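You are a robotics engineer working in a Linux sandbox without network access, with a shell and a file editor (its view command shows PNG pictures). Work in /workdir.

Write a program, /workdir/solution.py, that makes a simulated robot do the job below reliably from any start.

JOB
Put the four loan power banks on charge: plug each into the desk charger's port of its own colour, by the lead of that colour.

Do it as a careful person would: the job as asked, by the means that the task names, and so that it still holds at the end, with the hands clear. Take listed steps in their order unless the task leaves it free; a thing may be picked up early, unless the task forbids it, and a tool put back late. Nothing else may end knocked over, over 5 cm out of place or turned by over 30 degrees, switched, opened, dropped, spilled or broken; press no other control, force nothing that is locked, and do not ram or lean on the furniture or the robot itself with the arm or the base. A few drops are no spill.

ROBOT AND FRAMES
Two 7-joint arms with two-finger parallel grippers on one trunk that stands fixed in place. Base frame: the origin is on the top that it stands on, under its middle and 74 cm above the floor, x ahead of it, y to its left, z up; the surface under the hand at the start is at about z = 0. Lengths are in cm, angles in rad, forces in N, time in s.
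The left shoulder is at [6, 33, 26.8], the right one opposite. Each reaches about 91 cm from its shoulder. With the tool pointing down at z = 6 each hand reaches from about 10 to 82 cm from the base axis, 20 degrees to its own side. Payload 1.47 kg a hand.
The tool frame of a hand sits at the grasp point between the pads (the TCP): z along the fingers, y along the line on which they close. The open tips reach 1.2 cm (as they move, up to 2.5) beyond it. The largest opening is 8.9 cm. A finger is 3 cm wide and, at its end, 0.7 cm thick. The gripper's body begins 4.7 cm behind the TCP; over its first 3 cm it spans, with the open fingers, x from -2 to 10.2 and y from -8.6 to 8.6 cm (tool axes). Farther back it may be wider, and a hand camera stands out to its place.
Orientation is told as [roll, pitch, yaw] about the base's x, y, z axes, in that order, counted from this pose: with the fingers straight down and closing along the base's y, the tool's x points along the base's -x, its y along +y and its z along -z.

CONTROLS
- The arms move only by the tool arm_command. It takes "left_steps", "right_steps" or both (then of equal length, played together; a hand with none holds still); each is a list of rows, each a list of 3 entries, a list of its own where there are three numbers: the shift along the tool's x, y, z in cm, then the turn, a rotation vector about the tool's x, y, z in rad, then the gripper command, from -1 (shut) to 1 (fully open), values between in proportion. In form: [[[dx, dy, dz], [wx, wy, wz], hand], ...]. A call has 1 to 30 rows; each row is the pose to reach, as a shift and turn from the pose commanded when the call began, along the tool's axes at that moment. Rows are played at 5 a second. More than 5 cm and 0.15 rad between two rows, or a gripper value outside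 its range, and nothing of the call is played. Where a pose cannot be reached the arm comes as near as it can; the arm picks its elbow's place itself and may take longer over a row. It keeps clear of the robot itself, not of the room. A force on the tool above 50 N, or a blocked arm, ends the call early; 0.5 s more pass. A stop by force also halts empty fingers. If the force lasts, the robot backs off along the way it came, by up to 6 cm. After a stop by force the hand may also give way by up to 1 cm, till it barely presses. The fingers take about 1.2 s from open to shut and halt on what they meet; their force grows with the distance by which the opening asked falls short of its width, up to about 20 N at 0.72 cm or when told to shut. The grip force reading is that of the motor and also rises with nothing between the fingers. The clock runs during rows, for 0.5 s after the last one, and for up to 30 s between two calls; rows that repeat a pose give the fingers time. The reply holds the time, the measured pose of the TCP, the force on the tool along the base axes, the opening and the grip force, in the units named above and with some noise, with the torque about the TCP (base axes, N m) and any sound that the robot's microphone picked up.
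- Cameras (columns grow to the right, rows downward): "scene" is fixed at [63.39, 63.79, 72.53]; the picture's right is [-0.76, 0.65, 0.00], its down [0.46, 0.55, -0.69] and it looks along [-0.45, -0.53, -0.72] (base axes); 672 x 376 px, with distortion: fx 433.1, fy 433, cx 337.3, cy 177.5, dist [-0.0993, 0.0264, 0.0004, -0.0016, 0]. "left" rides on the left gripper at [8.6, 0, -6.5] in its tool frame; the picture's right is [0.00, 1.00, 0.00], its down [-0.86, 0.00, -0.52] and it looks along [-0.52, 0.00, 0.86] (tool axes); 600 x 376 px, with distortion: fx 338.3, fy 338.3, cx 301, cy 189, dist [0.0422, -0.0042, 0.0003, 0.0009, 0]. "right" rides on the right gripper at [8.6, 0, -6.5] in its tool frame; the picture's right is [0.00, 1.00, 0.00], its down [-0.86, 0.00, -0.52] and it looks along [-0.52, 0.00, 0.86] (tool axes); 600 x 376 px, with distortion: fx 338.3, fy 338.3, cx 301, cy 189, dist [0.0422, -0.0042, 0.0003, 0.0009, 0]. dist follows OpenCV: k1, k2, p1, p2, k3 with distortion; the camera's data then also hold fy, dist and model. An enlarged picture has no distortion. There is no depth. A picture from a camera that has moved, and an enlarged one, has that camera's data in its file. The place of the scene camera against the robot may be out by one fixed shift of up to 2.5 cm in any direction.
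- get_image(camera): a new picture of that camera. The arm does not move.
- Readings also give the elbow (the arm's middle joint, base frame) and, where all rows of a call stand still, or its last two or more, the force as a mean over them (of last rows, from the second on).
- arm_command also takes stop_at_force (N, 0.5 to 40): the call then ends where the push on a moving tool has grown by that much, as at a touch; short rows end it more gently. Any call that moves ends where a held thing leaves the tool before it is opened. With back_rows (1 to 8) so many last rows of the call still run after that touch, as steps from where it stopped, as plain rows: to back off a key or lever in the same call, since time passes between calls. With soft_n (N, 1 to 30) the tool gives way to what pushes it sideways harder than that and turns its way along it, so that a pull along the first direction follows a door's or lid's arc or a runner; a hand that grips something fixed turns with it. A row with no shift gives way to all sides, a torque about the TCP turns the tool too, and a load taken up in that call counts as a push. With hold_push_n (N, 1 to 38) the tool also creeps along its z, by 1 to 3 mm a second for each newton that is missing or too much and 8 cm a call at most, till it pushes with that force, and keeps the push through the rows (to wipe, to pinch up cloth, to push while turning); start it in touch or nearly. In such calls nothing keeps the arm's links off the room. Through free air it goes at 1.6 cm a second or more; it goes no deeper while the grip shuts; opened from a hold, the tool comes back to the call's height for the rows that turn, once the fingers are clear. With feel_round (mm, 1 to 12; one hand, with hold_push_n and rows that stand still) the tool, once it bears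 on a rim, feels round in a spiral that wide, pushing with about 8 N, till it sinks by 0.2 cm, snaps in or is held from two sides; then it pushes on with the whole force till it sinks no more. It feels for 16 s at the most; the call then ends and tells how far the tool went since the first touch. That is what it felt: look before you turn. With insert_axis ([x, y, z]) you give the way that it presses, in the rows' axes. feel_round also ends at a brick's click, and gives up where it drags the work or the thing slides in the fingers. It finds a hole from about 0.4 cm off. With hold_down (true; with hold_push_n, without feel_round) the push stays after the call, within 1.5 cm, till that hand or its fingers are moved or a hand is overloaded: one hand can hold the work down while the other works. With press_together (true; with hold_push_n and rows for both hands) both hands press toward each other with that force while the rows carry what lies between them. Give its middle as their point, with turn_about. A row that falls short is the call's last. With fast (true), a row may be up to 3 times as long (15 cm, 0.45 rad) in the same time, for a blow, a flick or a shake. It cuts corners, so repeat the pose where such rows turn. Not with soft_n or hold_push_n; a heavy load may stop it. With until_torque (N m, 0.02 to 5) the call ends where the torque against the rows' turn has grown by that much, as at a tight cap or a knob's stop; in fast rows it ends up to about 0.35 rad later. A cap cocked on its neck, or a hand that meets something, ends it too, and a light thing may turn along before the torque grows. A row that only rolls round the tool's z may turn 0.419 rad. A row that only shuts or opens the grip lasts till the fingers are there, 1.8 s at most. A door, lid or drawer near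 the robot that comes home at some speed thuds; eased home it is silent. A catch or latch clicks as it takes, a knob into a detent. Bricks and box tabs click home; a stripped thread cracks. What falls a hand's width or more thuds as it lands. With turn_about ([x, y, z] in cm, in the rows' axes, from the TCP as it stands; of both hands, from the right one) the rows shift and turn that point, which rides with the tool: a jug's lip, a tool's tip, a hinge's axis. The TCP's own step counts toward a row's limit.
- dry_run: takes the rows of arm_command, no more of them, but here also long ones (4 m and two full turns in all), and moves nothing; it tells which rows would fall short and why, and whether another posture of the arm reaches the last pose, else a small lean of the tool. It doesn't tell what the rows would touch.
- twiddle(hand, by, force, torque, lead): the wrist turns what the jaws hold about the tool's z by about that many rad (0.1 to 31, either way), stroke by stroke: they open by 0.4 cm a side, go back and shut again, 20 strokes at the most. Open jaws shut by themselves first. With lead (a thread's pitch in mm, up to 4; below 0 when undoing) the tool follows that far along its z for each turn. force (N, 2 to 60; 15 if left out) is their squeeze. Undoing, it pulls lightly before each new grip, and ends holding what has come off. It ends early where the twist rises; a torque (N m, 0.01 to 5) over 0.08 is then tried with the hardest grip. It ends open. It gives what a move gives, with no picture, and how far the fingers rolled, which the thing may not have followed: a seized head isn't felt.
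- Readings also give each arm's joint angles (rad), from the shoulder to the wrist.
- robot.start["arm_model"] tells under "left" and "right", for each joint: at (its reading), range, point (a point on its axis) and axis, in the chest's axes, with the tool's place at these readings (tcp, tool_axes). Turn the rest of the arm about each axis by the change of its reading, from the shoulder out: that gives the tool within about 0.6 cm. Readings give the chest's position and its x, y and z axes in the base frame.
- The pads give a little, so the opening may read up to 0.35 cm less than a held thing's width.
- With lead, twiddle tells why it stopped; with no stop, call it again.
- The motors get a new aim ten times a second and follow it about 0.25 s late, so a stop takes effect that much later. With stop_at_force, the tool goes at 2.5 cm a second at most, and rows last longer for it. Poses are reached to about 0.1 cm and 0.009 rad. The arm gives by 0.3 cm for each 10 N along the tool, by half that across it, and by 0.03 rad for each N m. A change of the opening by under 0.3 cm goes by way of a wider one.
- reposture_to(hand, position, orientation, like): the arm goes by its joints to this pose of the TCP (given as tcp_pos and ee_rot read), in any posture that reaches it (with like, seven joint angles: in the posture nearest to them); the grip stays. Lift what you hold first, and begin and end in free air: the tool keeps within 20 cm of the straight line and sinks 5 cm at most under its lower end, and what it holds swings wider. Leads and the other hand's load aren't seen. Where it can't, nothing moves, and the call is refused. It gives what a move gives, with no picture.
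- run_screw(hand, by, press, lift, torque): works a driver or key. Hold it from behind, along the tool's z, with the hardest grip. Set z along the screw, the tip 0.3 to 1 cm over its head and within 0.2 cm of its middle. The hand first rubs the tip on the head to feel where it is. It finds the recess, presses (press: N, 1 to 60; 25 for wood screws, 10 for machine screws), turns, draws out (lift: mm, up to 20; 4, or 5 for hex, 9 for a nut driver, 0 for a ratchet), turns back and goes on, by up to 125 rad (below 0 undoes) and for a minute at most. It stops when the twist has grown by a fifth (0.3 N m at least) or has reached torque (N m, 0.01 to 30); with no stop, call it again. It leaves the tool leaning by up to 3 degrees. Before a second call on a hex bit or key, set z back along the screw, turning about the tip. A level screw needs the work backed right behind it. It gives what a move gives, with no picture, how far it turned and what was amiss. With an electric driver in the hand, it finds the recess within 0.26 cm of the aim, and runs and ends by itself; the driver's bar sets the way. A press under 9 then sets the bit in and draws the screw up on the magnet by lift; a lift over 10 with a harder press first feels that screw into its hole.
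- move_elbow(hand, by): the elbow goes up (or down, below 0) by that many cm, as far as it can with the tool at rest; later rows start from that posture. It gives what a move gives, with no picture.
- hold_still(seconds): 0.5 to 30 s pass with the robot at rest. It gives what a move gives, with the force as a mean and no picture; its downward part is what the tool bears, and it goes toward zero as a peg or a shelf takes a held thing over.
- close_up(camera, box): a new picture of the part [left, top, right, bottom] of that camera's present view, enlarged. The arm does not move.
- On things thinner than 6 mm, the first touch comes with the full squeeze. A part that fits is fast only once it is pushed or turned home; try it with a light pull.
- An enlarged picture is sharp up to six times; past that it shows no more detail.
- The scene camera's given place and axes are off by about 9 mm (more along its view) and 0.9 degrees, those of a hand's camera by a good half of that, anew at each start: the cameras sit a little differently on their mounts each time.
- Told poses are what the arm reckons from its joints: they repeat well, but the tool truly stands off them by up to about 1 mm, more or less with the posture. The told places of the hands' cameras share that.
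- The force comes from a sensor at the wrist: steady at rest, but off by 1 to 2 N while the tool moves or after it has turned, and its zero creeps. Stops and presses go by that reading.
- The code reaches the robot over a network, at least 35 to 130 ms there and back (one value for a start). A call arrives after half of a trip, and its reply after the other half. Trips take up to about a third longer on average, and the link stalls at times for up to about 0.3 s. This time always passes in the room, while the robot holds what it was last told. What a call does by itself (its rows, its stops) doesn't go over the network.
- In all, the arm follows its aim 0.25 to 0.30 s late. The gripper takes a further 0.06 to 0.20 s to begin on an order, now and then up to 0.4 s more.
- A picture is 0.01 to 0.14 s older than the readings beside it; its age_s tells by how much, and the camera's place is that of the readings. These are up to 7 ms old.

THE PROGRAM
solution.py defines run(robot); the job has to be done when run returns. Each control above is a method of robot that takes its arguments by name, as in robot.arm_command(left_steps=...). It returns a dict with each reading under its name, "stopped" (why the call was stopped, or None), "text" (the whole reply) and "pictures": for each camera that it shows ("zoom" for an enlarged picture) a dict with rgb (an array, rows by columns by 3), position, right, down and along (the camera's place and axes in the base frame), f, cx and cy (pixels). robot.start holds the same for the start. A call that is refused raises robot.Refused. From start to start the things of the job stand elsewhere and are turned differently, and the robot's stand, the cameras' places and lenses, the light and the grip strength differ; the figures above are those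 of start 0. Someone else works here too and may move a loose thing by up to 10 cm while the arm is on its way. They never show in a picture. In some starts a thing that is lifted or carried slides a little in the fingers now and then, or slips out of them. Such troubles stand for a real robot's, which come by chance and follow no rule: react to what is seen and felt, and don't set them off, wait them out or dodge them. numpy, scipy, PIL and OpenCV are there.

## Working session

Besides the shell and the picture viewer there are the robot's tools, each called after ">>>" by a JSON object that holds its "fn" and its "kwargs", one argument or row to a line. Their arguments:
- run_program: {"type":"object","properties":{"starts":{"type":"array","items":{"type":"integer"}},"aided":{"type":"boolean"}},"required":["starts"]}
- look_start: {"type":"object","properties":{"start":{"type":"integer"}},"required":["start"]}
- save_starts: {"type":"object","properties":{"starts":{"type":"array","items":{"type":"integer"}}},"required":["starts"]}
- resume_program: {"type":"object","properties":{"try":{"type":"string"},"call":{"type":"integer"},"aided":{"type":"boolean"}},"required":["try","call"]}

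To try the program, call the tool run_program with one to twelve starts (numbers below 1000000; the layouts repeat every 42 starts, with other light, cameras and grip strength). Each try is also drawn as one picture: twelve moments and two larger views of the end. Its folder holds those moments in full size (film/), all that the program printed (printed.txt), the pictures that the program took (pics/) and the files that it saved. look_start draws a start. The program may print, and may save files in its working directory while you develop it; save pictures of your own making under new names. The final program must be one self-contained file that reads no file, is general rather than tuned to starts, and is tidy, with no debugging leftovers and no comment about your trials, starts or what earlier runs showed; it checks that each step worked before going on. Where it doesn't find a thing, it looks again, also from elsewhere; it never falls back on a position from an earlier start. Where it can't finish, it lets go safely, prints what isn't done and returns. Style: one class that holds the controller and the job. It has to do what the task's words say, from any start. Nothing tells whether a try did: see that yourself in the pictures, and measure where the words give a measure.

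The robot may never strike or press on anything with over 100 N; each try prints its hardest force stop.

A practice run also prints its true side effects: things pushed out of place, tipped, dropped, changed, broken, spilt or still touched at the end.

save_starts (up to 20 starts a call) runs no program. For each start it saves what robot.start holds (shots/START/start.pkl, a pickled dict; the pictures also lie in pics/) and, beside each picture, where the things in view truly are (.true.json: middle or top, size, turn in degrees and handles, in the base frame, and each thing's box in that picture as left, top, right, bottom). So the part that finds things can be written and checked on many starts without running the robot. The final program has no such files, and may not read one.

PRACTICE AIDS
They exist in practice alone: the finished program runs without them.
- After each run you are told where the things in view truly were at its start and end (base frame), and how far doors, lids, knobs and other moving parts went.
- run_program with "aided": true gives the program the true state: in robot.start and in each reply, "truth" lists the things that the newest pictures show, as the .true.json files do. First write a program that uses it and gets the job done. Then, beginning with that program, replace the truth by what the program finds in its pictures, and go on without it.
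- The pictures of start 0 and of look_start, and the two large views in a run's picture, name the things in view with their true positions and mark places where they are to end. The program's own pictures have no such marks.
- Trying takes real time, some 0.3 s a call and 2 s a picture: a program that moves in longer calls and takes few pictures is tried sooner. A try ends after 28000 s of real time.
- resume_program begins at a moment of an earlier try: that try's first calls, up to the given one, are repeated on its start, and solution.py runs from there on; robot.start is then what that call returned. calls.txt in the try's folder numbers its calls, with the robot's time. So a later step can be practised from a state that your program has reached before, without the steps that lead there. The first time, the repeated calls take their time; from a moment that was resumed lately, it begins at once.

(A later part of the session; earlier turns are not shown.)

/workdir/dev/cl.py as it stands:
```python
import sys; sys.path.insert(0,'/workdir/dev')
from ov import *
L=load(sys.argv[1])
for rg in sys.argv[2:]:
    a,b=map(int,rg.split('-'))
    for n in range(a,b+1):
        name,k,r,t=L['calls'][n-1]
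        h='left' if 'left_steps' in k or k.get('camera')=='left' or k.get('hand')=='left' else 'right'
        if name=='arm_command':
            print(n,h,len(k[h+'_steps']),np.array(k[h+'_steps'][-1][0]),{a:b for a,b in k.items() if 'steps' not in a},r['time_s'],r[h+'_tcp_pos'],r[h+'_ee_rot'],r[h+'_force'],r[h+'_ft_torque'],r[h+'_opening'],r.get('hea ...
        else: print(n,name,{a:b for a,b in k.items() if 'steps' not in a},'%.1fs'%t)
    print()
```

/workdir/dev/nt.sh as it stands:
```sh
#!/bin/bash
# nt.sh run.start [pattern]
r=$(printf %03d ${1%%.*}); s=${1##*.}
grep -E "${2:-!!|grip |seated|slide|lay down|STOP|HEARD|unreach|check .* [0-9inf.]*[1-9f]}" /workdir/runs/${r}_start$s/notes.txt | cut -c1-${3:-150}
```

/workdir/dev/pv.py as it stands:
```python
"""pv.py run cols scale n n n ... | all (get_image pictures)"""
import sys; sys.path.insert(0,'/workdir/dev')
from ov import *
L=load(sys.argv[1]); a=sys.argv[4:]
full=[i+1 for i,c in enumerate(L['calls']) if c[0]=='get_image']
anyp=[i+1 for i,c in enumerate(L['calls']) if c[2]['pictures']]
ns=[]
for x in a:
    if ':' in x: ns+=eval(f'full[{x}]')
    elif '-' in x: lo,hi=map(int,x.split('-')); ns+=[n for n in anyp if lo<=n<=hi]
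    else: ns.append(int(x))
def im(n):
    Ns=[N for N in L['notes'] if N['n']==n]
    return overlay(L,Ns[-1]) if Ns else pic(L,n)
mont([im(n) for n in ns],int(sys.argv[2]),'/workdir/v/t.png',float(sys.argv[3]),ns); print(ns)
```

>>> {"fn": "run_program", "kwargs": {
  "starts": [0,1,3,4,9,16,21,22,28,29,31,33],
  "aided": true
}}

```text
start 0: the program ran to its end; ended at 383 s after 305 calls; force stops 0; side effects: none; picture: runs/017_start0/film.png
truly, at the start (base frame, cm): blue charging lead middle [25.2, 37.8, 0.2]; wide blue plug middle [36.9, 40.2, 0.5], turned -93.0 degrees; small blue plug middle [36.5, 34.3, 0.4], turned -93.0 degrees; red charging lead middle [26.4, 4.7, 0.3]; wide red plug middle [23.6, 16.1, 0.5], turned 0.0 degrees; small red plug middle [29.6, 16.2, 0.4], turned 0.0 degrees; yellow charging lead middle [30.4, -1.3, 0.3]; wide yellow plug middle [39.0, -9.3, 0.5], turned -150.0 degrees; small yellow plug middle [34.0, -12.7, 0.4], turned -147.0 degrees; green charging lead middle [24.6, -42.2, 0.2]; wide green plug middle [35.9, -38.3, 0.5], turned -86.0 degrees; small green plug middle [36.2, -44.3, 0.4], turned -86.0 degrees
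truly, at the end (base frame, cm): blue charging lead middle [34.8, -14.5, 2.7]; wide blue plug middle [41.8, -5.1, 4.2], turned -90.0 degrees; small blue plug middle [41.6, -14.5, 4.2], turned -90.0 degrees; red charging lead middle [35.8, 11.8, 2.2]; wide red plug middle [41.8, 1.7, 4.2], turned -90.0 degrees; small red plug middle [41.6, 23.5, 4.2], turned -90.0 degrees; yellow charging lead middle [34.8, 10.1, 2.6]; wide yellow plug middle [41.8, 5.1, 4.2], turned -90.0 degrees; small yellow plug middle [41.6, 14.5, 4.2], turned -90.0 degrees; green charging lead middle [35.7, -7.9, 2.7]; wide green plug middle [41.8, -1.7, 4.2], turned -90.0 degrees; small green plug middle [41.6, -23.5, 4.2], turned -91.0 degrees
seated 8 real 695 cpu 11

start 1: the program ran to its end; ended at 492 s after 343 calls; force stops 0; side effects: none; picture: runs/017_start1/film.png
truly, at the start (base frame, cm): blue charging lead middle [21.1, 30.4, 0.2]; wide blue plug middle [32.8, 32.9, 0.5], turned -92.0 degrees; small blue plug middle [32.4, 26.9, 0.4], turned -92.0 degrees; red charging lead middle [36.1, -3.2, 0.2]; wide red plug middle [32.6, 7.7, 0.5], turned 15.0 degrees; small red plug middle [38.5, 9.0, 0.4], turned 15.0 degrees; yellow charging lead middle [36.5, -18.7, 0.2]; wide yellow plug middle [39.1, -31.3, 0.5], turned 159.0 degrees; small yellow plug middle [33.5, -29.0, 0.4], turned 159.0 degrees; green charging lead middle [20.6, -52.3, 0.2]; wide green plug middle [28.1, -42.9, 0.5], turned -53.0 degrees; small green plug middle [31.5, -47.8, 0.4], turned -53.0 degrees
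truly, at the end (base frame, cm): blue charging lead middle [34.4, -24.9, 2.7]; wide blue plug middle [41.8, -15.2, 4.2], turned -90.0 degrees; small blue plug middle [41.6, -24.5, 4.2], turned -90.0 degrees; red charging lead middle [34.6, 0.3, 2.0]; wide red plug middle [41.8, -8.3, 4.2], turned -90.0 degrees; small red plug middle [41.6, 13.5, 4.2], turned -90.0 degrees; yellow charging lead middle [31.9, -1.0, 2.3]; wide yellow plug middle [41.8, -4.9, 4.2], turned -90.0 degrees; small yellow plug middle [41.6, 4.5, 4.2], turned -90.0 degrees; green charging lead middle [30.8, -22.8, 1.7]; wide green plug middle [41.8, -11.7, 4.2], turned -90.0 degrees; small green plug middle [41.6, -33.5, 4.2], turned -90.0 degrees
seated 8 real 900 cpu 13

start 3: the program ran to its end; ended at 392 s after 295 calls; force stops 0; side effects: none; picture: runs/017_start3/film.png
truly, at the start (base frame, cm): blue charging lead middle [39.9, 36.7, 0.2]; wide blue plug middle [49.9, 43.3, 0.5], turned -71.0 degrees; small blue plug middle [51.7, 37.5, 0.4], turned -71.0 degrees; red charging lead middle [33.4, 0.3, 0.3]; wide red plug middle [28.4, 11.1, 0.5], turned 12.0 degrees; small red plug middle [34.3, 12.1, 0.4], turned 12.0 degrees; yellow charging lead middle [32.9, -10.3, 0.3]; wide yellow plug middle [39.6, -20.5, 0.5], turned -159.0 degrees; small yellow plug middle [33.8, -21.8, 0.4], turned -164.0 degrees; green charging lead middle [36.4, -40.1, 0.2]; wide green plug middle [48.4, -39.7, 0.5], turned -103.0 degrees; small green plug middle [46.9, -45.5, 0.4], turned -103.0 degrees
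truly, at the end (base frame, cm): blue charging lead middle [34.8, -14.1, 4.0]; wide blue plug middle [41.8, -5.1, 4.2], turned -90.0 degrees; small blue plug middle [41.6, -14.5, 4.2], turned 90.0 degrees; red charging lead middle [35.4, 10.6, 2.1]; wide red plug middle [41.8, 1.7, 4.2], turned -90.0 degrees; small red plug middle [41.6, 23.5, 4.2], turned -90.0 degrees; yellow charging lead middle [32.3, 7.4, 2.6]; wide yellow plug middle [41.8, 5.1, 4.2], turned -90.0 degrees; small yellow plug middle [41.6, 14.5, 4.2], turned -90.0 degrees; green charging lead middle [37.4, -12.3, 2.4]; wide green plug middle [41.8, -1.7, 4.2], turned -90.0 degrees; small green plug middle [41.6, -23.5, 4.2], turned -90.0 degrees
seated 8 real 735 cpu 11

start 4: the program ran to its end; ended at 514 s after 362 calls; force stops 0; side effects: none; picture: runs/017_start4/film.png
truly, at the start (base frame, cm): blue charging lead middle [31.7, 45.3, 0.2]; wide blue plug middle [42.7, 40.4, 0.5], turned -128.0 degrees; small blue plug middle [38.8, 35.8, 0.4], turned -128.0 degrees; red charging lead middle [34.1, -6.4, 0.2]; wide red plug middle [30.2, 1.8, 0.5], turned 37.0 degrees; small red plug middle [35.1, 5.3, 0.4], turned 37.0 degrees; yellow charging lead middle [33.2, -18.5, 0.2]; wide yellow plug middle [32.8, -30.5, 0.5], turned 163.0 degrees; small yellow plug middle [27.1, -28.6, 0.4], turned 163.0 degrees; green charging lead middle [25.7, -36.5, 0.2]; wide green plug middle [38.5, -36.1, 0.5], turned -122.0 degrees; small green plug middle [35.2, -41.2, 0.4], turned -122.0 degrees
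truly, at the end (base frame, cm): blue charging lead middle [34.2, -19.1, 2.4]; wide blue plug middle [41.8, -10.1, 4.2], turned -90.0 degrees; small blue plug middle [41.6, -19.6, 4.2], turned -90.0 degrees; red charging lead middle [35.5, 5.5, 2.2]; wide red plug middle [41.8, -3.3, 4.2], turned -90.0 degrees; small red plug middle [41.6, 18.5, 4.2], turned -90.0 degrees; yellow charging lead middle [32.3, 5.3, 2.1]; wide yellow plug middle [41.7, 0.1, 4.2], turned -90.0 degrees; small yellow plug middle [41.6, 9.5, 4.2], turned -90.0 degrees; green charging lead middle [35.5, -14.1, 2.4]; wide green plug middle [41.8, -6.7, 4.2], turned -90.0 degrees; small green plug middle [41.6, -28.5, 4.2], turned -90.0 degrees
seated 8 real 1032 cpu 13

start 9: the program ran to its end; ended at 364 s after 286 calls; force stops 0; side effects: none; picture: runs/017_start9/film.png
truly, at the start (base frame, cm): blue charging lead middle [42.2, 36.4, 0.2]; wide blue plug middle [52.4, 42.0, 0.5], turned -70.0 degrees; small blue plug middle [54.4, 36.3, 0.4], turned -70.0 degrees; red charging lead middle [34.0, -2.5, 0.2]; wide red plug middle [30.8, 5.6, 0.5], turned 35.0 degrees; small red plug middle [35.8, 9.0, 0.4], turned 35.0 degrees; yellow charging lead middle [36.8, -14.3, 0.2]; wide yellow plug middle [37.4, -27.0, 0.5], turned 147.0 degrees; small yellow plug middle [32.4, -23.7, 0.4], turned 147.0 degrees; green charging lead middle [33.0, -37.3, 0.2]; wide green plug middle [43.8, -32.1, 0.5], turned -79.0 degrees; small green plug middle [44.7, -38.0, 0.4], turned -79.0 degrees
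truly, at the end (base frame, cm): blue charging lead middle [34.9, -14.0, 4.0]; wide blue plug middle [41.8, -5.1, 4.2], turned -90.0 degrees; small blue plug middle [41.6, -14.5, 4.2], turned 90.0 degrees; red charging lead middle [35.6, 10.8, 2.1]; wide red plug middle [41.8, 1.7, 4.2], turned -90.0 degrees; small red plug middle [41.6, 23.5, 4.2], turned -90.0 degrees; yellow charging lead middle [32.6, 6.2, 2.7]; wide yellow plug middle [41.8, 5.1, 4.2], turned -90.0 degrees; small yellow plug middle [41.6, 14.5, 4.2], turned -90.0 degrees; green charging lead middle [37.6, -10.1, 2.4]; wide green plug middle [41.8, -1.7, 4.2], turned -90.0 degrees; small green plug middle [41.6, -23.5, 4.2], turned -91.0 degrees
seated 8 real 675 cpu 10

start 16: the program ran to its end; ended at 493 s after 366 calls; force stops 0; side effects: none; picture: runs/017_start16/film.png
truly, at the start (base frame, cm): blue charging lead middle [28.9, 24.2, 0.2]; wide blue plug middle [40.8, 22.4, 0.5], turned -113.0 degrees; small blue plug middle [38.3, 17.0, 0.4], turned -113.0 degrees; red charging lead middle [24.8, -8.6, 0.2]; small red plug middle [21.5, 2.7, 0.4], turned 31.0 degrees; yellow charging lead middle [36.3, -19.0, 0.2]; wide yellow plug middle [32.9, -31.6, 0.5], turned 145.0 degrees; small yellow plug middle [28.1, -28.0, 0.4], turned 145.0 degrees; green charging lead middle [40.1, -49.8, 0.2]; wide green plug middle [50.6, -44.1, 0.5], turned -76.0 degrees; small green plug middle [51.9, -49.9, 0.4], turned -76.0 degrees
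truly, at the end (base frame, cm): blue charging lead middle [34.7, -24.8, 2.6]; wide blue plug middle [41.7, -15.1, 4.2], turned -90.0 degrees; small blue plug middle [41.6, -24.5, 4.2], turned -90.0 degrees; red charging lead middle [34.2, 1.6, 2.4]; wide red plug middle [41.8, -8.3, 4.2], turned -90.0 degrees; small red plug middle [41.6, 13.5, 4.2], turned -90.0 degrees; yellow charging lead middle [33.9, -3.1, 3.0]; wide yellow plug middle [41.8, -4.9, 4.2], turned -90.0 degrees; small yellow plug middle [41.6, 4.5, 4.2], turned -90.0 degrees; green charging lead middle [30.8, -22.8, 1.7]; wide green plug middle [41.8, -11.7, 4.2], turned -90.0 degrees; small green plug middle [41.6, -33.5, 4.2], turned -90.0 degrees
seated 8 real 836 cpu 13

start 21: the program ran to its end; ended at 400 s after 302 calls; force stops 0; side effects: none; picture: runs/017_start21/film.png
truly, at the start (base frame, cm): blue charging lead middle [44.4, 49.2, 0.2]; wide blue plug middle [55.3, 54.1, 0.5], turned -80.0 degrees; small blue plug middle [56.1, 48.1, 0.4], turned -80.0 degrees; red charging lead middle [34.6, 14.4, 0.2]; wide red plug middle [28.8, 24.9, 0.5], turned 14.0 degrees; small red plug middle [34.7, 26.2, 0.4], turned 14.0 degrees; yellow charging lead middle [34.3, 7.2, 0.4]; wide yellow plug middle [39.2, 0.6, 0.5], turned 149.0 degrees; small yellow plug middle [34.1, 3.8, 0.4], turned 149.0 degrees; green charging lead middle [33.0, -23.0, 0.2]; wide green plug middle [44.5, -26.5, 0.5], turned -122.0 degrees; small green plug middle [41.2, -31.5, 0.4], turned -122.0 degrees
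truly, at the end (base frame, cm): blue charging lead middle [34.9, -3.9, 4.0]; wide blue plug middle [41.8, 4.9, 4.2], turned -90.0 degrees; small blue plug middle [41.6, -4.5, 4.2], turned 90.0 degrees; red charging lead middle [34.6, 19.8, 2.2]; wide red plug middle [41.8, 11.7, 4.2], turned -90.0 degrees; small red plug middle [41.6, 33.5, 4.2], turned -90.0 degrees; yellow charging lead middle [34.8, 24.2, 2.2]; wide yellow plug middle [41.8, 15.1, 4.2], turned -90.0 degrees; small yellow plug middle [41.6, 24.5, 4.2], turned -90.0 degrees; green charging lead middle [36.6, 2.5, 2.8]; wide green plug middle [41.8, 8.3, 4.2], turned -90.0 degrees; small green plug middle [41.6, -13.5, 4.2], turned -90.0 degrees
seated 8 real 763 cpu 11

start 22: the program ran to its end; ended at 417 s after 327 calls; force stops 0; side effects: none; picture: runs/017_start22/film.png
truly, at the start (base frame, cm): blue charging lead middle [22.5, 40.3, 0.2]; wide blue plug middle [34.1, 43.0, 0.5], turned -91.0 degrees; small blue plug middle [33.8, 37.0, 0.4], turned -92.0 degrees; red charging lead middle [31.1, 3.9, 0.2]; wide red plug middle [26.5, 11.1, 0.5], turned 25.0 degrees; small red plug middle [32.0, 13.4, 0.4], turned 25.0 degrees; yellow charging lead middle [33.3, -0.7, 0.2]; wide yellow plug middle [39.8, -3.1, 0.5], turned -160.0 degrees; small yellow plug middle [34.1, -5.0, 0.4], turned -160.0 degrees; green charging lead middle [29.2, -32.4, 0.2]; wide green plug middle [40.7, -35.5, 0.5], turned -120.0 degrees; small green plug middle [37.6, -40.7, 0.4], turned -120.0 degrees
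truly, at the end (base frame, cm): blue charging lead middle [32.9, 12.7, 3.3]; wide blue plug middle [41.8, -0.1, 4.2], turned -90.0 degrees; small blue plug middle [35.5, 25.0, 0.9], turned -43.0 degrees; red charging lead middle [33.6, 16.0, 1.7]; wide red plug middle [41.8, 6.7, 4.2], turned -90.0 degrees; small red plug middle [28.6, 20.8, 0.4], turned 58.0 degrees; yellow charging lead middle [36.8, 15.3, 2.7]; wide yellow plug middle [41.8, 10.1, 4.2], turned -90.0 degrees; small yellow plug middle [41.6, 19.5, 4.2], turned -90.0 degrees; green charging lead middle [37.5, -4.9, 2.6]; wide green plug middle [41.8, 3.3, 4.2], turned -90.0 degrees; small green plug middle [41.6, -18.5, 4.2], turned -90.0 degrees
not done: the small red plug is not in its port
not done: the small blue plug is not in its port
seated 6 real 782 cpu 12

start 28: the program ran to its end; ended at 394 s after 286 calls; force stops 0; side effects: none; picture: runs/017_start28/film.png
truly, at the start (base frame, cm): blue charging lead middle [24.5, 32.7, 0.2]; wide blue plug middle [32.0, 42.1, 0.5], turned -53.0 degrees; small blue plug middle [35.5, 37.2, 0.4], turned -53.0 degrees; red charging lead middle [29.0, 12.2, 0.3]; wide red plug middle [19.8, 20.2, 0.5], turned 39.0 degrees; small red plug middle [24.9, 23.2, 0.4], turned 33.0 degrees; yellow charging lead middle [32.3, 1.6, 0.3]; wide yellow plug middle [38.9, -8.4, 0.5], turned -160.0 degrees; small yellow plug middle [33.2, -10.2, 0.4], turned -162.0 degrees; green charging lead middle [36.4, -34.6, 0.2]; wide green plug middle [43.9, -25.3, 0.5], turned -54.0 degrees; small green plug middle [47.4, -30.2, 0.4], turned -54.0 degrees
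truly, at the end (base frame, cm): blue charging lead middle [34.5, -5.4, 2.9]; wide blue plug middle [41.8, 4.9, 4.2], turned -90.0 degrees; small blue plug middle [41.6, -4.5, 4.2], turned -90.0 degrees; red charging lead middle [35.9, 20.9, 2.1]; wide red plug middle [41.8, 11.7, 4.2], turned -90.0 degrees; small red plug middle [41.6, 33.5, 4.2], turned -90.0 degrees; yellow charging lead middle [32.6, 18.1, 2.4]; wide yellow plug middle [41.8, 15.1, 4.2], turned -90.0 degrees; small yellow plug middle [41.6, 24.5, 4.2], turned -90.0 degrees; green charging lead middle [37.6, 1.0, 2.5]; wide green plug middle [41.8, 8.3, 4.2], turned -90.0 degrees; small green plug middle [41.6, -13.5, 4.2], turned -90.0 degrees
seated 8 real 770 cpu 10

start 29: the program ran to its end; ended at 625 s after 452 calls; force stops 0; side effects: none; picture: runs/017_start29/film.png
truly, at the start (base frame, cm): blue charging lead middle [42.0, 36.7, 0.2]; wide blue plug middle [49.7, 45.9, 0.5], turned -55.0 degrees; small blue plug middle [53.0, 40.9, 0.4], turned -55.0 degrees; red charging lead middle [33.2, -2.4, 0.2]; wide red plug middle [34.1, 9.5, 0.5], turned -19.0 degrees; small red plug middle [39.7, 7.4, 0.4], turned -19.0 degrees; yellow charging lead middle [36.3, -15.6, 0.2]; wide yellow plug middle [38.7, -27.9, 0.5], turned 176.0 degrees; small yellow plug middle [32.7, -27.3, 0.4], turned 176.0 degrees; green charging lead middle [33.2, -39.2, 0.2]; wide green plug middle [44.3, -43.5, 0.5], turned -126.0 degrees; small green plug middle [40.7, -48.3, 0.4], turned -126.0 degrees
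truly, at the end (base frame, cm): blue charging lead middle [30.4, -10.6, 1.8]; wide blue plug middle [41.8, -5.2, 4.2], turned -90.0 degrees; small blue plug middle [41.6, -14.5, 4.2], turned -90.0 degrees; red charging lead middle [33.2, 24.4, 2.4]; wide red plug middle [39.6, 18.0, 1.1], turned -173.0 degrees; small red plug middle [41.6, 23.5, 4.2], turned -90.0 degrees; yellow charging lead middle [31.8, 10.9, 2.1]; wide yellow plug middle [41.8, 5.1, 4.2], turned -90.0 degrees; small yellow plug middle [41.6, 14.5, 4.2], turned -90.0 degrees; green charging lead middle [37.6, -12.4, 2.4]; wide green plug middle [41.8, -1.7, 4.1], turned -90.0 degrees; small green plug middle [41.6, -23.5, 4.2], turned -90.0 degrees
not done: the wide red plug is not in its port
seated 7 real 1249 cpu 16

start 31: the program ran to its end; ended at 412 s after 310 calls; force stops 0; side effects: none; picture: runs/017_start31/film.png
truly, at the start (base frame, cm): blue charging lead middle [43.7, 32.3, 0.2]; wide blue plug middle [55.1, 35.7, 0.5], turned -88.0 degrees; small blue plug middle [55.2, 29.7, 0.4], turned -88.0 degrees; red charging lead middle [30.7, -3.5, 0.2]; wide red plug middle [34.0, 8.0, 0.5], turned -31.0 degrees; small red plug middle [39.1, 4.8, 0.4], turned -31.0 degrees; yellow charging lead middle [41.4, -7.3, 4.0]; wide yellow plug middle [38.3, -18.3, 0.5], turned 144.0 degrees; small yellow plug middle [33.6, -14.6, 0.4], turned 144.0 degrees; green charging lead middle [31.1, -53.1, 0.2]; wide green plug middle [41.9, -48.0, 0.5], turned -79.0 degrees; small green plug middle [42.8, -53.9, 0.4], turned -79.0 degrees
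truly, at the end (base frame, cm): blue charging lead middle [43.7, 32.3, 0.2]; wide blue plug middle [55.1, 35.7, 0.5], turned -88.0 degrees; small blue plug middle [55.2, 29.7, 0.4], turned -88.0 degrees; red charging lead middle [34.0, 4.8, 2.3]; wide red plug middle [41.8, -3.3, 4.2], turned -90.0 degrees; small red plug middle [41.6, 18.5, 4.2], turned -90.0 degrees; yellow charging lead middle [28.4, 0.7, 2.3]; wide yellow plug middle [17.3, 8.1, 0.8], turned 81.0 degrees; small yellow plug middle [41.6, 9.5, 4.2], turned -90.0 degrees; green charging lead middle [33.1, -39.9, 0.2]; wide green plug middle [39.9, -42.7, 0.5], turned -144.0 degrees; small green plug middle [42.1, -53.1, 0.4], turned -140.0 degrees
not done: the wide yellow plug is not in its port
not done: the wide green plug is not in its port
not done: the small green plug is not in its port
not done: the wide blue plug is not in its port
not done: the small blue plug is not in its port
seated 3 real 722 cpu 12

start 33: the program ran to its end; ended at 599 s after 428 calls; force stops 0; side effects: none; picture: runs/017_start33/film.png
truly, at the start (base frame, cm): blue charging lead middle [38.4, 44.2, 0.2]; wide blue plug middle [49.9, 41.2, 0.5], turned -119.0 degrees; small blue plug middle [46.9, 36.1, 0.4], turned -119.0 degrees; red charging lead middle [32.8, 12.6, 0.2]; wide red plug middle [33.9, 24.5, 0.5], turned -20.0 degrees; small red plug middle [39.5, 22.3, 0.4], turned -20.0 degrees; yellow charging lead middle [36.1, -2.9, 0.2]; wide yellow plug middle [40.2, -14.8, 0.5], turned 174.0 degrees; small yellow plug middle [34.2, -13.9, 0.4], turned 174.0 degrees; green charging lead middle [31.2, -46.9, 0.2]; wide green plug middle [41.7, -41.1, 0.5], turned -76.0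 degrees; small green plug middle [43.0, -46.9, 0.4], turned -76.0 degrees
truly, at the end (base frame, cm): blue charging lead middle [34.8, -13.0, 3.5]; wide blue plug middle [41.8, -5.1, 4.2], turned -90.0 degrees; small blue plug middle [41.4, -14.4, 4.2], turned 86.0 degrees; red charging lead middle [31.9, 12.0, 4.2]; wide red plug middle [41.8, 1.7, 4.2], turned -90.0 degrees; small red plug middle [41.6, 23.5, 4.2], turned -90.0 degrees; yellow charging lead middle [32.4, 10.5, 1.8]; wide yellow plug middle [41.8, 5.1, 4.2], turned -90.0 degrees; small yellow plug middle [41.6, 14.5, 4.1], turned -92.0 degrees; green charging lead middle [37.8, -12.3, 2.2]; wide green plug middle [41.8, -1.7, 4.2], turned -90.0 degrees; small green plug middle [41.6, -23.5, 4.2], turned -90.0 degrees
seated 8 real 1130 cpu 15
```

```bash
cd /workdir; for s in 22 31; do echo == $s; dev/nt.sh 17.$s 'grip|tug|!!|STOP|HEARD|picked|seated|no room|unreach' 190; done
```

```text
== 22
[57 48s] grip red wide left 2.002 0.0 True
[65 56s] picked left [ 0.05  -0.001 -0.009  0.     0.004 -0.001] 1.6
[72 70s] seated red wide left (0, 0.07) [-0.02  -0.032  0.036]
[80 80s] grip red small left 2.002 0.0 True
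[88 88s] picked left [ 0.01  -0.069  0.44  -0.005  0.002  0.005] 1.29
[89 89s] STOP stopped in row 7 (left hand): the held thing left the tool; the commanded pose is now the measured one
[89 89s] !! red lead: the left hand did not get through: stopped in row 7 (left hand): the held thing left the tool; the commanded pose is now the measured one
[97 101s] grip red small left 1.964 0.0 True
[105 109s] picked left [ 0.066 -0.009  0.28   0.002 -0.005  0.002] 1.23
[107 113s] !! red lead: the plug sits badly in the fingers
[119 131s] grip red small left 0.348 0.0 True
[127 139s] picked left [ 0.093  0.044  0.181  0.    -0.007  0.002] 0.81
[130 147s] !! red lead: the left hand did not get through: out of reach
[141 163s] no room 0.0 False
[141 163s] no room 2.2 False
[141 163s] no room -1.25 False
[143 166s] grip yellow wide right -1.212 -2.4 False
[151 176s] picked right [ 0.051  0.109  0.22  -0.004  0.004 -0.001] 0.03
[153 179s] !! yellow lead: the grip missed: the fingers shut to 0.03 cm
[158 182s] no room 0.0 False
[158 182s] no room 2.2 False
[158 182s] no room -1.25 False
[158 182s] no room -2.4 False
[161 188s] tug yellow wide right [36.824  1.541  2.62   0.     0.    -2.871] [39.703 -2.443  0.45 ]
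[164 193s] picked right [ 0.036 -0.021  0.23   0.     0.    -0.002] 0.0
[166 197s] !! yellow lead: the grip missed: the fingers shut to 0.00 cm
[171 203s] no room 0.0 False
[171 203s] no room 2.2 False
[171 203s] no room -1.25 False
[174 212s] grip yellow wide left 5.127 -2.4 False
[182 220s] picked left [ 0.054 -0.054  0.246 -0.002  0.     0.002] 0.17
[196 249s] grip yellow wide right -0.99 0.0 True
[204 257s] picked right [ 0.003 -0.024  0.02   0.     0.    -0.001] 1.6
[210 266s] seated yellow wide right (0, 0.07) [ 0.015 -0.001 -0.064]
[218 276s] grip yellow small right -1.611 0.0 True
[226 284s] picked right [-0.013  0.073  0.03   0.002  0.002 -0.001] 1.29
[232 296s] seated yellow small right (0, 0.07) [ 0.151  0.021 -0.026]
[241 304s] grip green small right -0.52 0.0 True
[249 313s] picked right [ 0.048 -0.025  0.04   0.     0.     0.003] 1.29
[255 322s] seated green small right (0, 0.07) [ 0.025 -0.01   0.005]
[263 330s] grip green wide right -1.115 0.0 True
[271 339s] picked right [-0.007  0.011  0.03   0.004  0.     0.   ] 1.6
[277 352s] seated green wide right (0, 0.07) [0.066 0.019 0.024]
[286 362s] grip blue wide left -0.032 0.0 True
[294 370s] picked left [ 0.047 -0.006  0.    -0.004 -0.001  0.001] 1.6
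[300 383s] seated blue wide left (0, 0.07) [ 0.055 -0.043 -0.042]
[308 392s] grip blue small left 0.897 0.0 False
[316 400s] picked left [-0.02  -0.005  0.05   0.     0.     0.004] 0.84
[323 414s] !! blue lead: the left hand did not get through: out of reach
[324 414s] !! blue lead: the left hand did not get through: out of reach
[325 415s] !! blue lead: the left hand did not get through: out of reach
[326 416s] !! stopped: the left hand did not get through: out of reach
[327 417s] !! stopped: the left hand did not get through: out of reach
[327 417s] !! not done: the small red plug is not in its port
[327 417s] !! not done: the small blue plug is not in its port
== 31
[58 48s] grip red wide left 1.031 0.0 True
[66 56s] picked left [-0.058  0.049  0.01   0.     0.    -0.002] 1.6
[72 66s] seated red wide left (0, 0.07) [ 0.084 -0.079 -0.026]
[80 75s] grip red small left 1.034 0.0 True
[88 84s] picked left [0.042 0.009 0.019 0.    0.    0.006] 1.27
[94 93s] seated red small left (0, 0.07) [ 0.085 -0.03   0.013]
[101 100s] no room 0.0 False
[103 105s] grip yellow wide right -2.206 2.2 False
[111 113s] picked right [-0.019 -0.005  0.03   0.002 -0.002 -0.003] 1.6
[112 116s] STOP stopped in row 5 (right hand): the held thing left the tool; the commanded pose is now the measured one
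[112 116s] !! yellow lead: the right hand did not get through: stopped in row 5 (right hand): the held thing left the tool; the commanded pose is now the measured one
[119 124s] no room 0.0 False
[121 128s] grip yellow wide right -2.149 2.2 False
[129 136s] picked right [ 0.021  0.031 -0.01   0.     0.     0.001] 1.6
[142 158s] grip yellow wide right -2.167 0.0 True
[150 166s] picked right [ 0.033  0.035  0.035 -0.002  0.003  0.005] 1.85
[163 191s] grip yellow wide right -1.668 0.0 True
[171 199s] picked right [ 0.018 -0.028 -0.033  0.002  0.002  0.002] 0.93
[186 220s] grip yellow small right -1.792 0.0 True
[194 229s] picked right [ 0.085 -0.005  0.024  0.002  0.     0.002] 0.93
[209 258s] grip yellow small left 1.762 0.0 True
[217 266s] picked left [ 0.059 -0.031  0.045  0.    -0.002 -0.002] 1.27
[223 276s] seated yellow small left (0, 0.07) [ 0.113 -0.086  0.019]
[229 284s] no room 0.0 True
[231 286s] grip yellow wide right -1.202 2.2 False
[239 295s] picked right [ 0.003  0.067 -0.016 -0.002 -0.005 -0.005] 0.88
[251 325s] grip yellow wide right -2.841 0.0 True
[259 333s] STOP stopped in row 2 (right hand): the held thing left the tool; the commanded pose is now the measured one
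[259 333s] picked right [ 0.013  0.137  0.28  -0.002  0.     0.005] 0.0
[261 337s] !! yellow lead: the grip missed: the fingers shut to 0.00 cm
[267 347s] grip yellow wide right -2.923 0.0 True
[275 356s] picked right [ 0.018 -0.01   0.006  0.     0.     0.002] 0.93
[288 383s] grip yellow wide left 3.274 0.0 False
[296 391s] picked left [ 0.049  0.032  0.036 -0.001 -0.002  0.004] 0.93
[303 406s] !! green lead: the left hand did not get through: out of reach
[304 407s] !! green lead: the left hand did not get through: out of reach
[305 408s] !! green lead: the left hand did not get through: out of reach
[306 409s] !! blue lead: the left hand did not get through: out of reach
[307 409s] !! blue lead: the left hand did not get through: out of reach
[308 410s] !! blue lead: the left hand did not get through: out of reach
[309 411s] !! stopped: the left hand did not get through: out of reach
[310 412s] !! stopped: the left hand did not get through: out of reach
[310 412s] !! not done: the wide yellow plug is not in its port
[310 412s] !! not done: the wide green plug is not in its port
[310 412s] !! not done: the small green plug is not in its port
[310 412s] !! not done: the wide blue plug is not in its port
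[310 412s] !! not done: the small blue plug is not in its port
```

```bash
cd /workdir && python3 dev/cl.py 17.22 127-133 | cut -c1-250; python3 dev/cl.py 17.22 316-325| cut -c1-250; python3 dev/cl.py 17.31 296-304| cut -c1-250; python3 dev/pv.py 17.22 3 0.7 76-85 94-107 116-124
```

```text
127 left 2 [0. 0. 0.] {} 139.3 [37.0, 28.5, 2.88] [0.0, -0.007, 0.346] [-0.1, 0.0, 0.8] [0.0, 0.02, 0.0] 0.81   4.5s
128 left 4 [-0.001  0.    -5.926] {} 140.7 [36.98, 28.46, 8.77] [0.0, -0.007, 0.346] [0.1, -0.3, -0.2] [0.05, 0.01, 0.0] 0.81   4.1s
129 left 14 [ 8.382  2.164 -0.028] {'stop_at_force': 6} 144.9 [28.38, 27.62, 8.72] [-0.005, 0.0, 1.943] [0.5, -2.9, 0.5] [0.41, 0.06, -0.01] 0.81   12.0s
130 left 7 [0.    1.725 4.563] {} 147.3 [27.81, 27.45, 7.21] [-0.251, -0.004, 1.946] [0.6, -2.8, 0.3] [0.38, 0.08, 0.08] 0.81   7.8s
131 left 2 [-0.006 -0.395 -1.54 ] {} 148.3 [27.8, 27.44, 8.82] [-0.257, 0.003, 1.946] [0.4, -3.0, 0.0] [0.41, 0.05, 0.09] 0.81   2.9s
132 left 4 [ 0.918 -0.174  0.049] {'stop_at_force': 6} 149.7 [28.31, 26.7, 8.8] [-0.006, 0.002, 1.942] [-0.3, 0.2, 0.6] [-0.04, -0.04, 0.0] 0.81   4.1s
133 left 7 [ 0.    -1.725  4.563] {} 151.6 [29.89, 27.32, 4.2] [0.752, 0.002, 1.944] [-0.4, 0.0, 1.7] [0.05, -0.22, 0.03] 0.81   6.2s

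316 left 2 [0. 0. 0.] {} 400.0 [29.58, 27.42, 3.23] [0.0, 0.0, 0.932] [-0.3, -0.1, 0.1] [0.0, -0.04, -0.01] 0.84   2.5s
317 left 4 [ 0.    0.   -5.62] {} 401.4 [29.63, 27.45, 8.83] [0.0, 0.0, 0.932] [-0.1, 0.3, -0.2] [-0.04, -0.02, -0.01] 0.84   4.7s
318 left 8 [-0.523 -7.128  0.009] {'stop_at_force': 6} 405.2 [35.59, 23.54, 8.76] [0.002, 0.0, 1.728] [0.0, -1.3, 0.4] [0.21, 0.0, 0.0] 0.84   11.5s
319 left 7 [0.    1.725 4.563] {} 407.7 [33.91, 23.27, 4.22] [-0.747, 0.002, 1.724] [0.4, -1.4, -0.8] [0.18, -0.03, 0.15] 0.84   8.5s
320 left 9 [-0.013  0.978  1.063] {'stop_at_force': 3} 410.1 [33.92, 23.29, 2.77] [-0.747, 0.0, 1.724] [0.0, -0.2, 0.2] [0.02, 0.02, 0.02] 0.84   6.4s
321 left 2 [0. 0. 0.] {} 411.3 [33.94, 23.28, 2.82] [-0.747, 0.002, 1.724] [0.7, -0.2, 1.7] [0.01, -0.01, 0.01] 1.6   3.8s
322 left 9 [  0.2    -7.759 -10.829] {} 412.9 [32.36, 22.87, 9.51] [-0.745, 0.0, 1.726] [0.1, 0.0, 0.0] [0.0, 0.01, 0.0] 1.65   3.3s
323 left 4 [-0.    -4.4   -4.771] {} 413.7 [32.49, 22.8, 9.77] [-0.745, 0.0, 1.724] [-0.1, -0.3, 0.0] [0.03, -0.01, 0.03] 1.65   1.2s
324 left 4 [-0.    -4.224 -4.58 ] {} 414.4 [32.58, 22.74, 9.97] [-0.745, 0.002, 1.724] [0.0, -0.1, 0.1] [0.0, 0.0, 0.0] 1.65   1.1s
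325 left 4 [ 0.012 -4.088 -4.433] {} 415.4 [32.68, 22.63, 10.37] [-0.749, -0.002, 1.728] [0.1, 0.0, 0.0] [0.0, 0.01, 0.0] 1.65   1.3s

296 left 2 [0. 0. 0.] {} 391.2 [20.73, -1.07, 2.95] [-0.001, -0.002, -3.002] [-0.1, 0.2, 0.3] [-0.03, -0.04, -0.01] 0.93   1.8s
297 left 4 [ 0.     0.    -5.886] {} 392.6 [20.69, -1.04, 8.89] [-0.001, -0.002, -3.002] [0.3, 0.0, -0.3] [-0.01, 0.04, -0.01] 0.93   3.2s
298 left 7 [-0.686 -9.262  0.03 ] {'stop_at_force': 6} 397.3 [18.73, 7.98, 8.73] [-0.001, -0.002, -3.002] [-0.3, -0.6, -0.1] [0.1, -0.04, 0.0] 0.93   11.2s
299 left 7 [ 0.    -1.725  4.563] {} 400.7 [18.47, 9.73, 4.22] [0.747, -0.003, -3.007] [-0.8, -2.0, 0.4] [0.27, -0.07, 0.1] 0.88   7.3s
300 left 9 [ 0.012 -0.978  1.064] {'stop_at_force': 3} 403.1 [18.57, 9.73, 2.81] [0.747, -0.002, -3.007] [-0.6, 0.2, 0.5] [0.04, -0.06, 0.06] 0.88   5.2s
301 left 2 [0. 0. 0.] {} 404.3 [18.57, 9.73, 2.82] [0.747, -0.002, -3.007] [-0.4, -0.2, 1.3] [0.04, -0.06, 0.05] 1.68   2.5s
302 left 9 [  0.2     7.759 -10.829] {} 405.5 [18.49, 11.49, 5.73] [0.749, -0.002, -3.005] [-0.1, 0.8, 0.0] [-0.07, -0.02, 0.0] 1.68   2.5s
303 left 6 [-0.021  6.993 -7.521] {} 406.2 [18.49, 11.45, 5.7] [0.751, -0.002, -3.006] [-0.2, 0.2, 0.3] [0.0, -0.01, 0.01] 1.68   0.7s
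304 left 6 [-0.021  7.028 -7.529] {} 407.1 [18.48, 11.45, 5.7] [0.751, -0.002, -3.007] [-0.3, 0.4, 0.1] [-0.04, -0.02, 0.01] 1.68   0.8s

[77, 78, 83, 85, 94, 95, 100, 102, 107, 116, 117, 122, 124]
```

View /workdir/v/t.png

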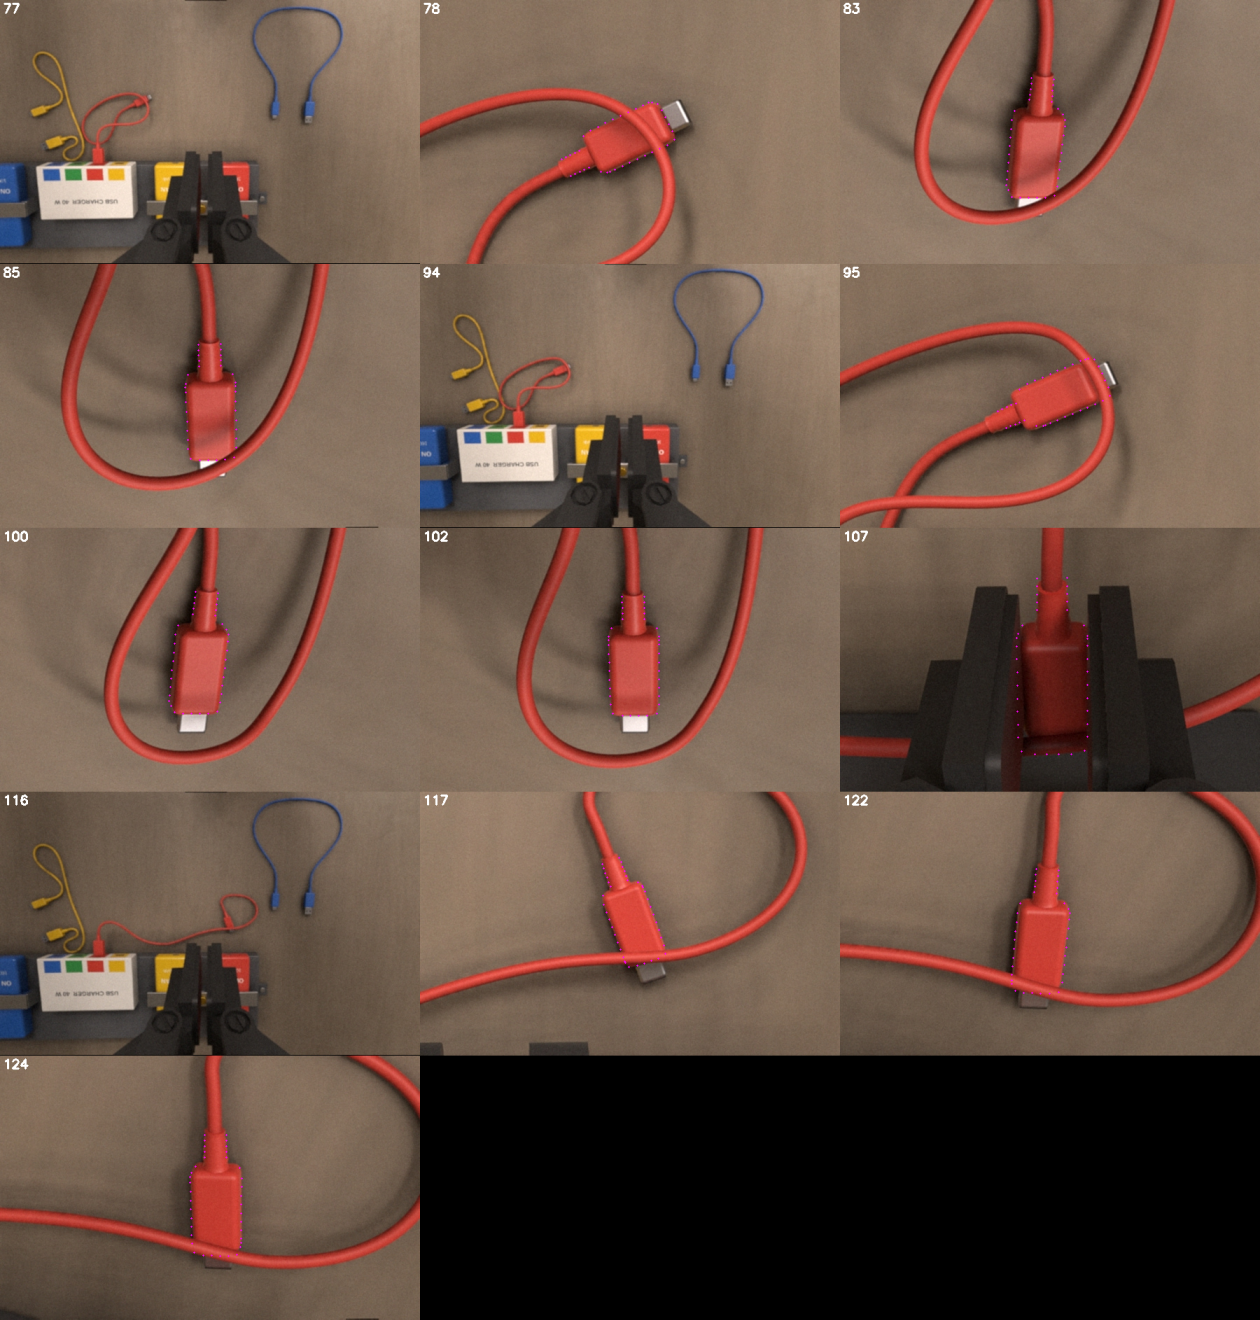

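```bash
cd /workdir && python3 dev/pv.py 17.31 4 0.55 99 108 139 147 160 168 183 191 228 236 248 256 264 272 285 293; for s in 29 33; do echo == $s; dev/nt.sh 17.$s 'grip|tug|!!|STOP|HEARD|picked|seated|unreach' 150; done
```

```text
[99, 108, 139, 147, 160, 168, 183, 191, 228, 236, 248, 256, 264, 272, 285, 293]
== 29
[55 50s] grip red wide left 1.242 0.0 True
[63 58s] picked left [-0.036  0.002  0.005  0.     0.002  0.002] 1.59
[69 68s] seated red wide left (0, 0.07) [-0.019 -0.02  -0.014]
[78 79s] tug red small left [36.035  0.535  2.62   0.     0.     2.755] [39.566  7.128  0.4  ]
[81 85s] picked left [-0.065 -0.045  0.09   0.002 -0.007  0.004] 0.0
[83 88s] !! red lead: the grip missed: the fingers shut to 0.00 cm
[90 99s] tug red small left [35.152  1.851  2.62   0.     0.     2.642] [39.549  7.155  0.4  ]
[93 105s] picked left [-0.002 -0.001  0.     0.001  0.002  0.002] 0.22
[106 126s] tug red small left [33.432  1.348  2.62   0.     0.     2.412] [39.559  7.18   0.4  ]
[108 130s] HEARD pop
[109 132s] picked left [-0.052 -0.018  0.25   0.005 -0.002  0.   ] 0.0
[111 136s] !! red lead: the grip missed: the fingers shut to 0.00 cm
[114 141s] !! wide red plug: it has come loose
[123 153s] grip red wide left 0.007 0.0 True
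[131 162s] picked left [ 0.03  -0.026  0.076 -0.004  0.002  0.007] 1.59
[133 164s] !! red lead: the plug sits badly in the fingers
[146 194s] grip yellow wide right -1.633 2.2 False
[154 203s] picked right [ 0.011 -0.002  0.02   0.002  0.007 -0.003] 1.59
[167 224s] grip yellow wide right -1.639 0.0 True
[175 232s] picked right [-0.043  0.017  0.002 -0.002 -0.002 -0.001] 1.59
[181 245s] seated yellow wide right (0, 0.07) [ 0.02  -0.005 -0.012]
[189 254s] grip yellow small right -1.271 0.0 True
[197 263s] picked right [ 0.018  0.022  0.03   0.     0.002 -0.001] 1.29
[203 275s] seated yellow small right (0, 0.07) [ 0.209 -0.022 -0.044]
[212 284s] grip green small right -0.629 0.0 True
[220 292s] picked right [-0.035 -0.036 -0.02  -0.002 -0.004  0.002] 1.26
[226 304s] seated green small right (0, 0.07) [ 0.164 -0.014 -0.021]
[234 313s] grip green wide right -1.062 0.0 True
[242 321s] picked right [ 0.008 -0.023  0.    -0.002 -0.005  0.001] 1.59
[248 335s] seated green wide right (0, 0.07) [ 0.142 -0.036 -0.088]
[258 348s] grip blue small left 0.636 0.0 False
[266 356s] picked left [ 0.015 -0.043  0.03  -0.002  0.    -0.005] 1.26
[279 381s] grip blue wide left 0.32 0.0 True
[287 390s] picked left [ 0.052 -0.016  0.01  -0.007 -0.001  0.   ] 1.59
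[294 406s] seated blue wide left (0, 0.07) [ 0.112 -0.018 -0.049]
[303 420s] grip blue small right -1.084 0.0 True
[311 429s] picked right [-0.001  0.004 -0.02   0.    -0.002  0.002] 1.29
[317 439s] seated blue small right (0, 0.07) [ 0.163 -0.03  -0.05 ]
[337 462s] grip red wide left 1.419 0.0 True
[345 470s] picked left [ 0.007 -0.073  0.047 -0.002 -0.002  0.005] 1.59
[352 485s] seated red wide left (0, 0.07) [ 0.075  0.016 -0.101]
[361 495s] tug red small left [32.836  4.839  2.62   0.     0.     2.231] [39.692  7.301  0.4  ]
[364 501s] picked left [-0.066  0.031  0.02  -0.002 -0.004  0.003] 0.22
[378 525s] tug red small right [35.627  3.086  2.62   0.     0.    -2.335] [38.567  5.78   0.4  ]
[381 530s] picked right [-0.037 -0.066  0.01   0.007 -0.002 -0.004] 0.3
[394 552s] grip red small left 0.564 -1.25 False
[402 560s] picked left [ 0.081 -0.105  0.065 -0.004 -0.002 -0.002] 1.29
[415 578s] grip red small left 0.598 0.0 True
[423 587s] picked left [ 0.056  0.026 -0.047 -0.003  0.002 -0.001] 1.26
[424 592s] HEARD pop
[437 612s] seated red small left (0, 0.07) [ 0.095  0.018 -0.023]
[444 618s] !! wide red plug: it has come loose
[452 625s] !! not done: the wide red plug is not in its port
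== 33
[55 48s] grip red wide left 1.222 0.0 True
[63 57s] picked left [ 0.007  0.033  0.012 -0.002  0.    -0.004] 1.6
[70 70s] seated red wide left (0, 0.07) [ 0.008 -0.048 -0.045]
[78 78s] grip red small left 1.156 -1.25 False
[86 87s] picked left [ 0.082 -0.038 -0.02  -0.002  0.    -0.005] 1.24
[98 106s] grip red small left 1.626 0.0 True
[106 114s] picked left [ 0.014  0.013 -0.01  -0.003  0.003  0.002] 1.24
[112 124s] seated red small left (0, 0.07) [ 0.146 -0.05  -0.041]
[122 135s] tug yellow wide right [ 34.627 -11.268   2.62    0.      0.     -1.592] [ 40.343 -14.1     0.45 ]
[125 141s] picked right [ 0.013 -0.002  0.     0.002  0.003  0.002] 1.28
[140 169s] tug yellow wide left [36.395  2.225  2.62   0.     0.     2.615] [ 40.139 -14.099   0.45 ]
[143 175s] picked left [0.025 0.055 0.    0.007 0.    0.001] 0.2
[144 176s] HEARD pop
[152 197s] !! wide red plug: it has come loose
[163 213s] grip yellow wide right -1.141 0.0 True
[171 221s] picked right [ 0.004 -0.045  0.05   0.002  0.     0.   ] 1.6
[178 234s] seated yellow wide right (0, 0.07) [ 0.075  0.014 -0.026]
[186 244s] grip yellow small right -1.662 0.0 True
[194 253s] picked right [ 0.033 -0.003  0.02   0.     0.     0.001] 1.28
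[196 257s] !! yellow lead: the plug sits badly in the fingers
[208 280s] grip yellow small left 1.033 0.0 True
[216 288s] picked left [-0.056 -0.02   0.025  0.004 -0.002  0.002] 1.31
[222 298s] seated yellow small left (0, 0.07) [ 0.163 -0.048 -0.031]
[232 314s] grip green small right -6.033 0.0 False
[240 322s] picked right [-0.024 -0.025  0.02   0.     0.     0.003] 1.28
[253 347s] grip green small right -0.426 0.0 True
[261 355s] picked right [ 0.068 -0.028 -0.01   0.     0.    -0.006] 1.24
[267 366s] seated green small right (0, 0.07) [ 0.102 -0.02  -0.027]
[275 375s] grip green wide right -1.161 0.0 True
[283 383s] picked right [ 0.033  0.033 -0.01   0.    -0.002 -0.002] 1.6
[289 396s] seated green wide right (0, 0.07) [ 0.051 -0.022 -0.042]
[299 413s] grip blue small left 5.771 0.0 False
[307 422s] picked left [-0.01  -0.071  0.01   0.     0.     0.004] 1.24
[320 453s] grip blue wide left -0.04 0.0 True
[328 462s] picked left [-0.003 -0.044  0.02   0.     0.002 -0.002] 1.6
[335 478s] seated blue wide left (0, 0.07) [ 0.191 -0.043 -0.089]
[344 491s] grip blue small right 0.792 0.0 True
[352 500s] picked right [-0.032  0.07   0.04   0.    -0.005  0.003] 1.28
[358 513s] seated blue small right (0, 0.07) [ 0.14  -0.014 -0.087]
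[379 536s] grip red wide left -0.055 2.2 False
[387 544s] picked left [ 0.013 -0.017  0.072 -0.002 -0.004  0.   ] 1.64
[399 563s] grip red wide left -0.018 0.0 True
[407 572s] picked left [-0.015  0.004 -0.007 -0.002 -0.002 -0.003] 1.6
[413 584s] seated red wide left (0, 0.07) [ 0.147 -0.063 -0.027]
[428 599s] !! all four power banks are on charge
```

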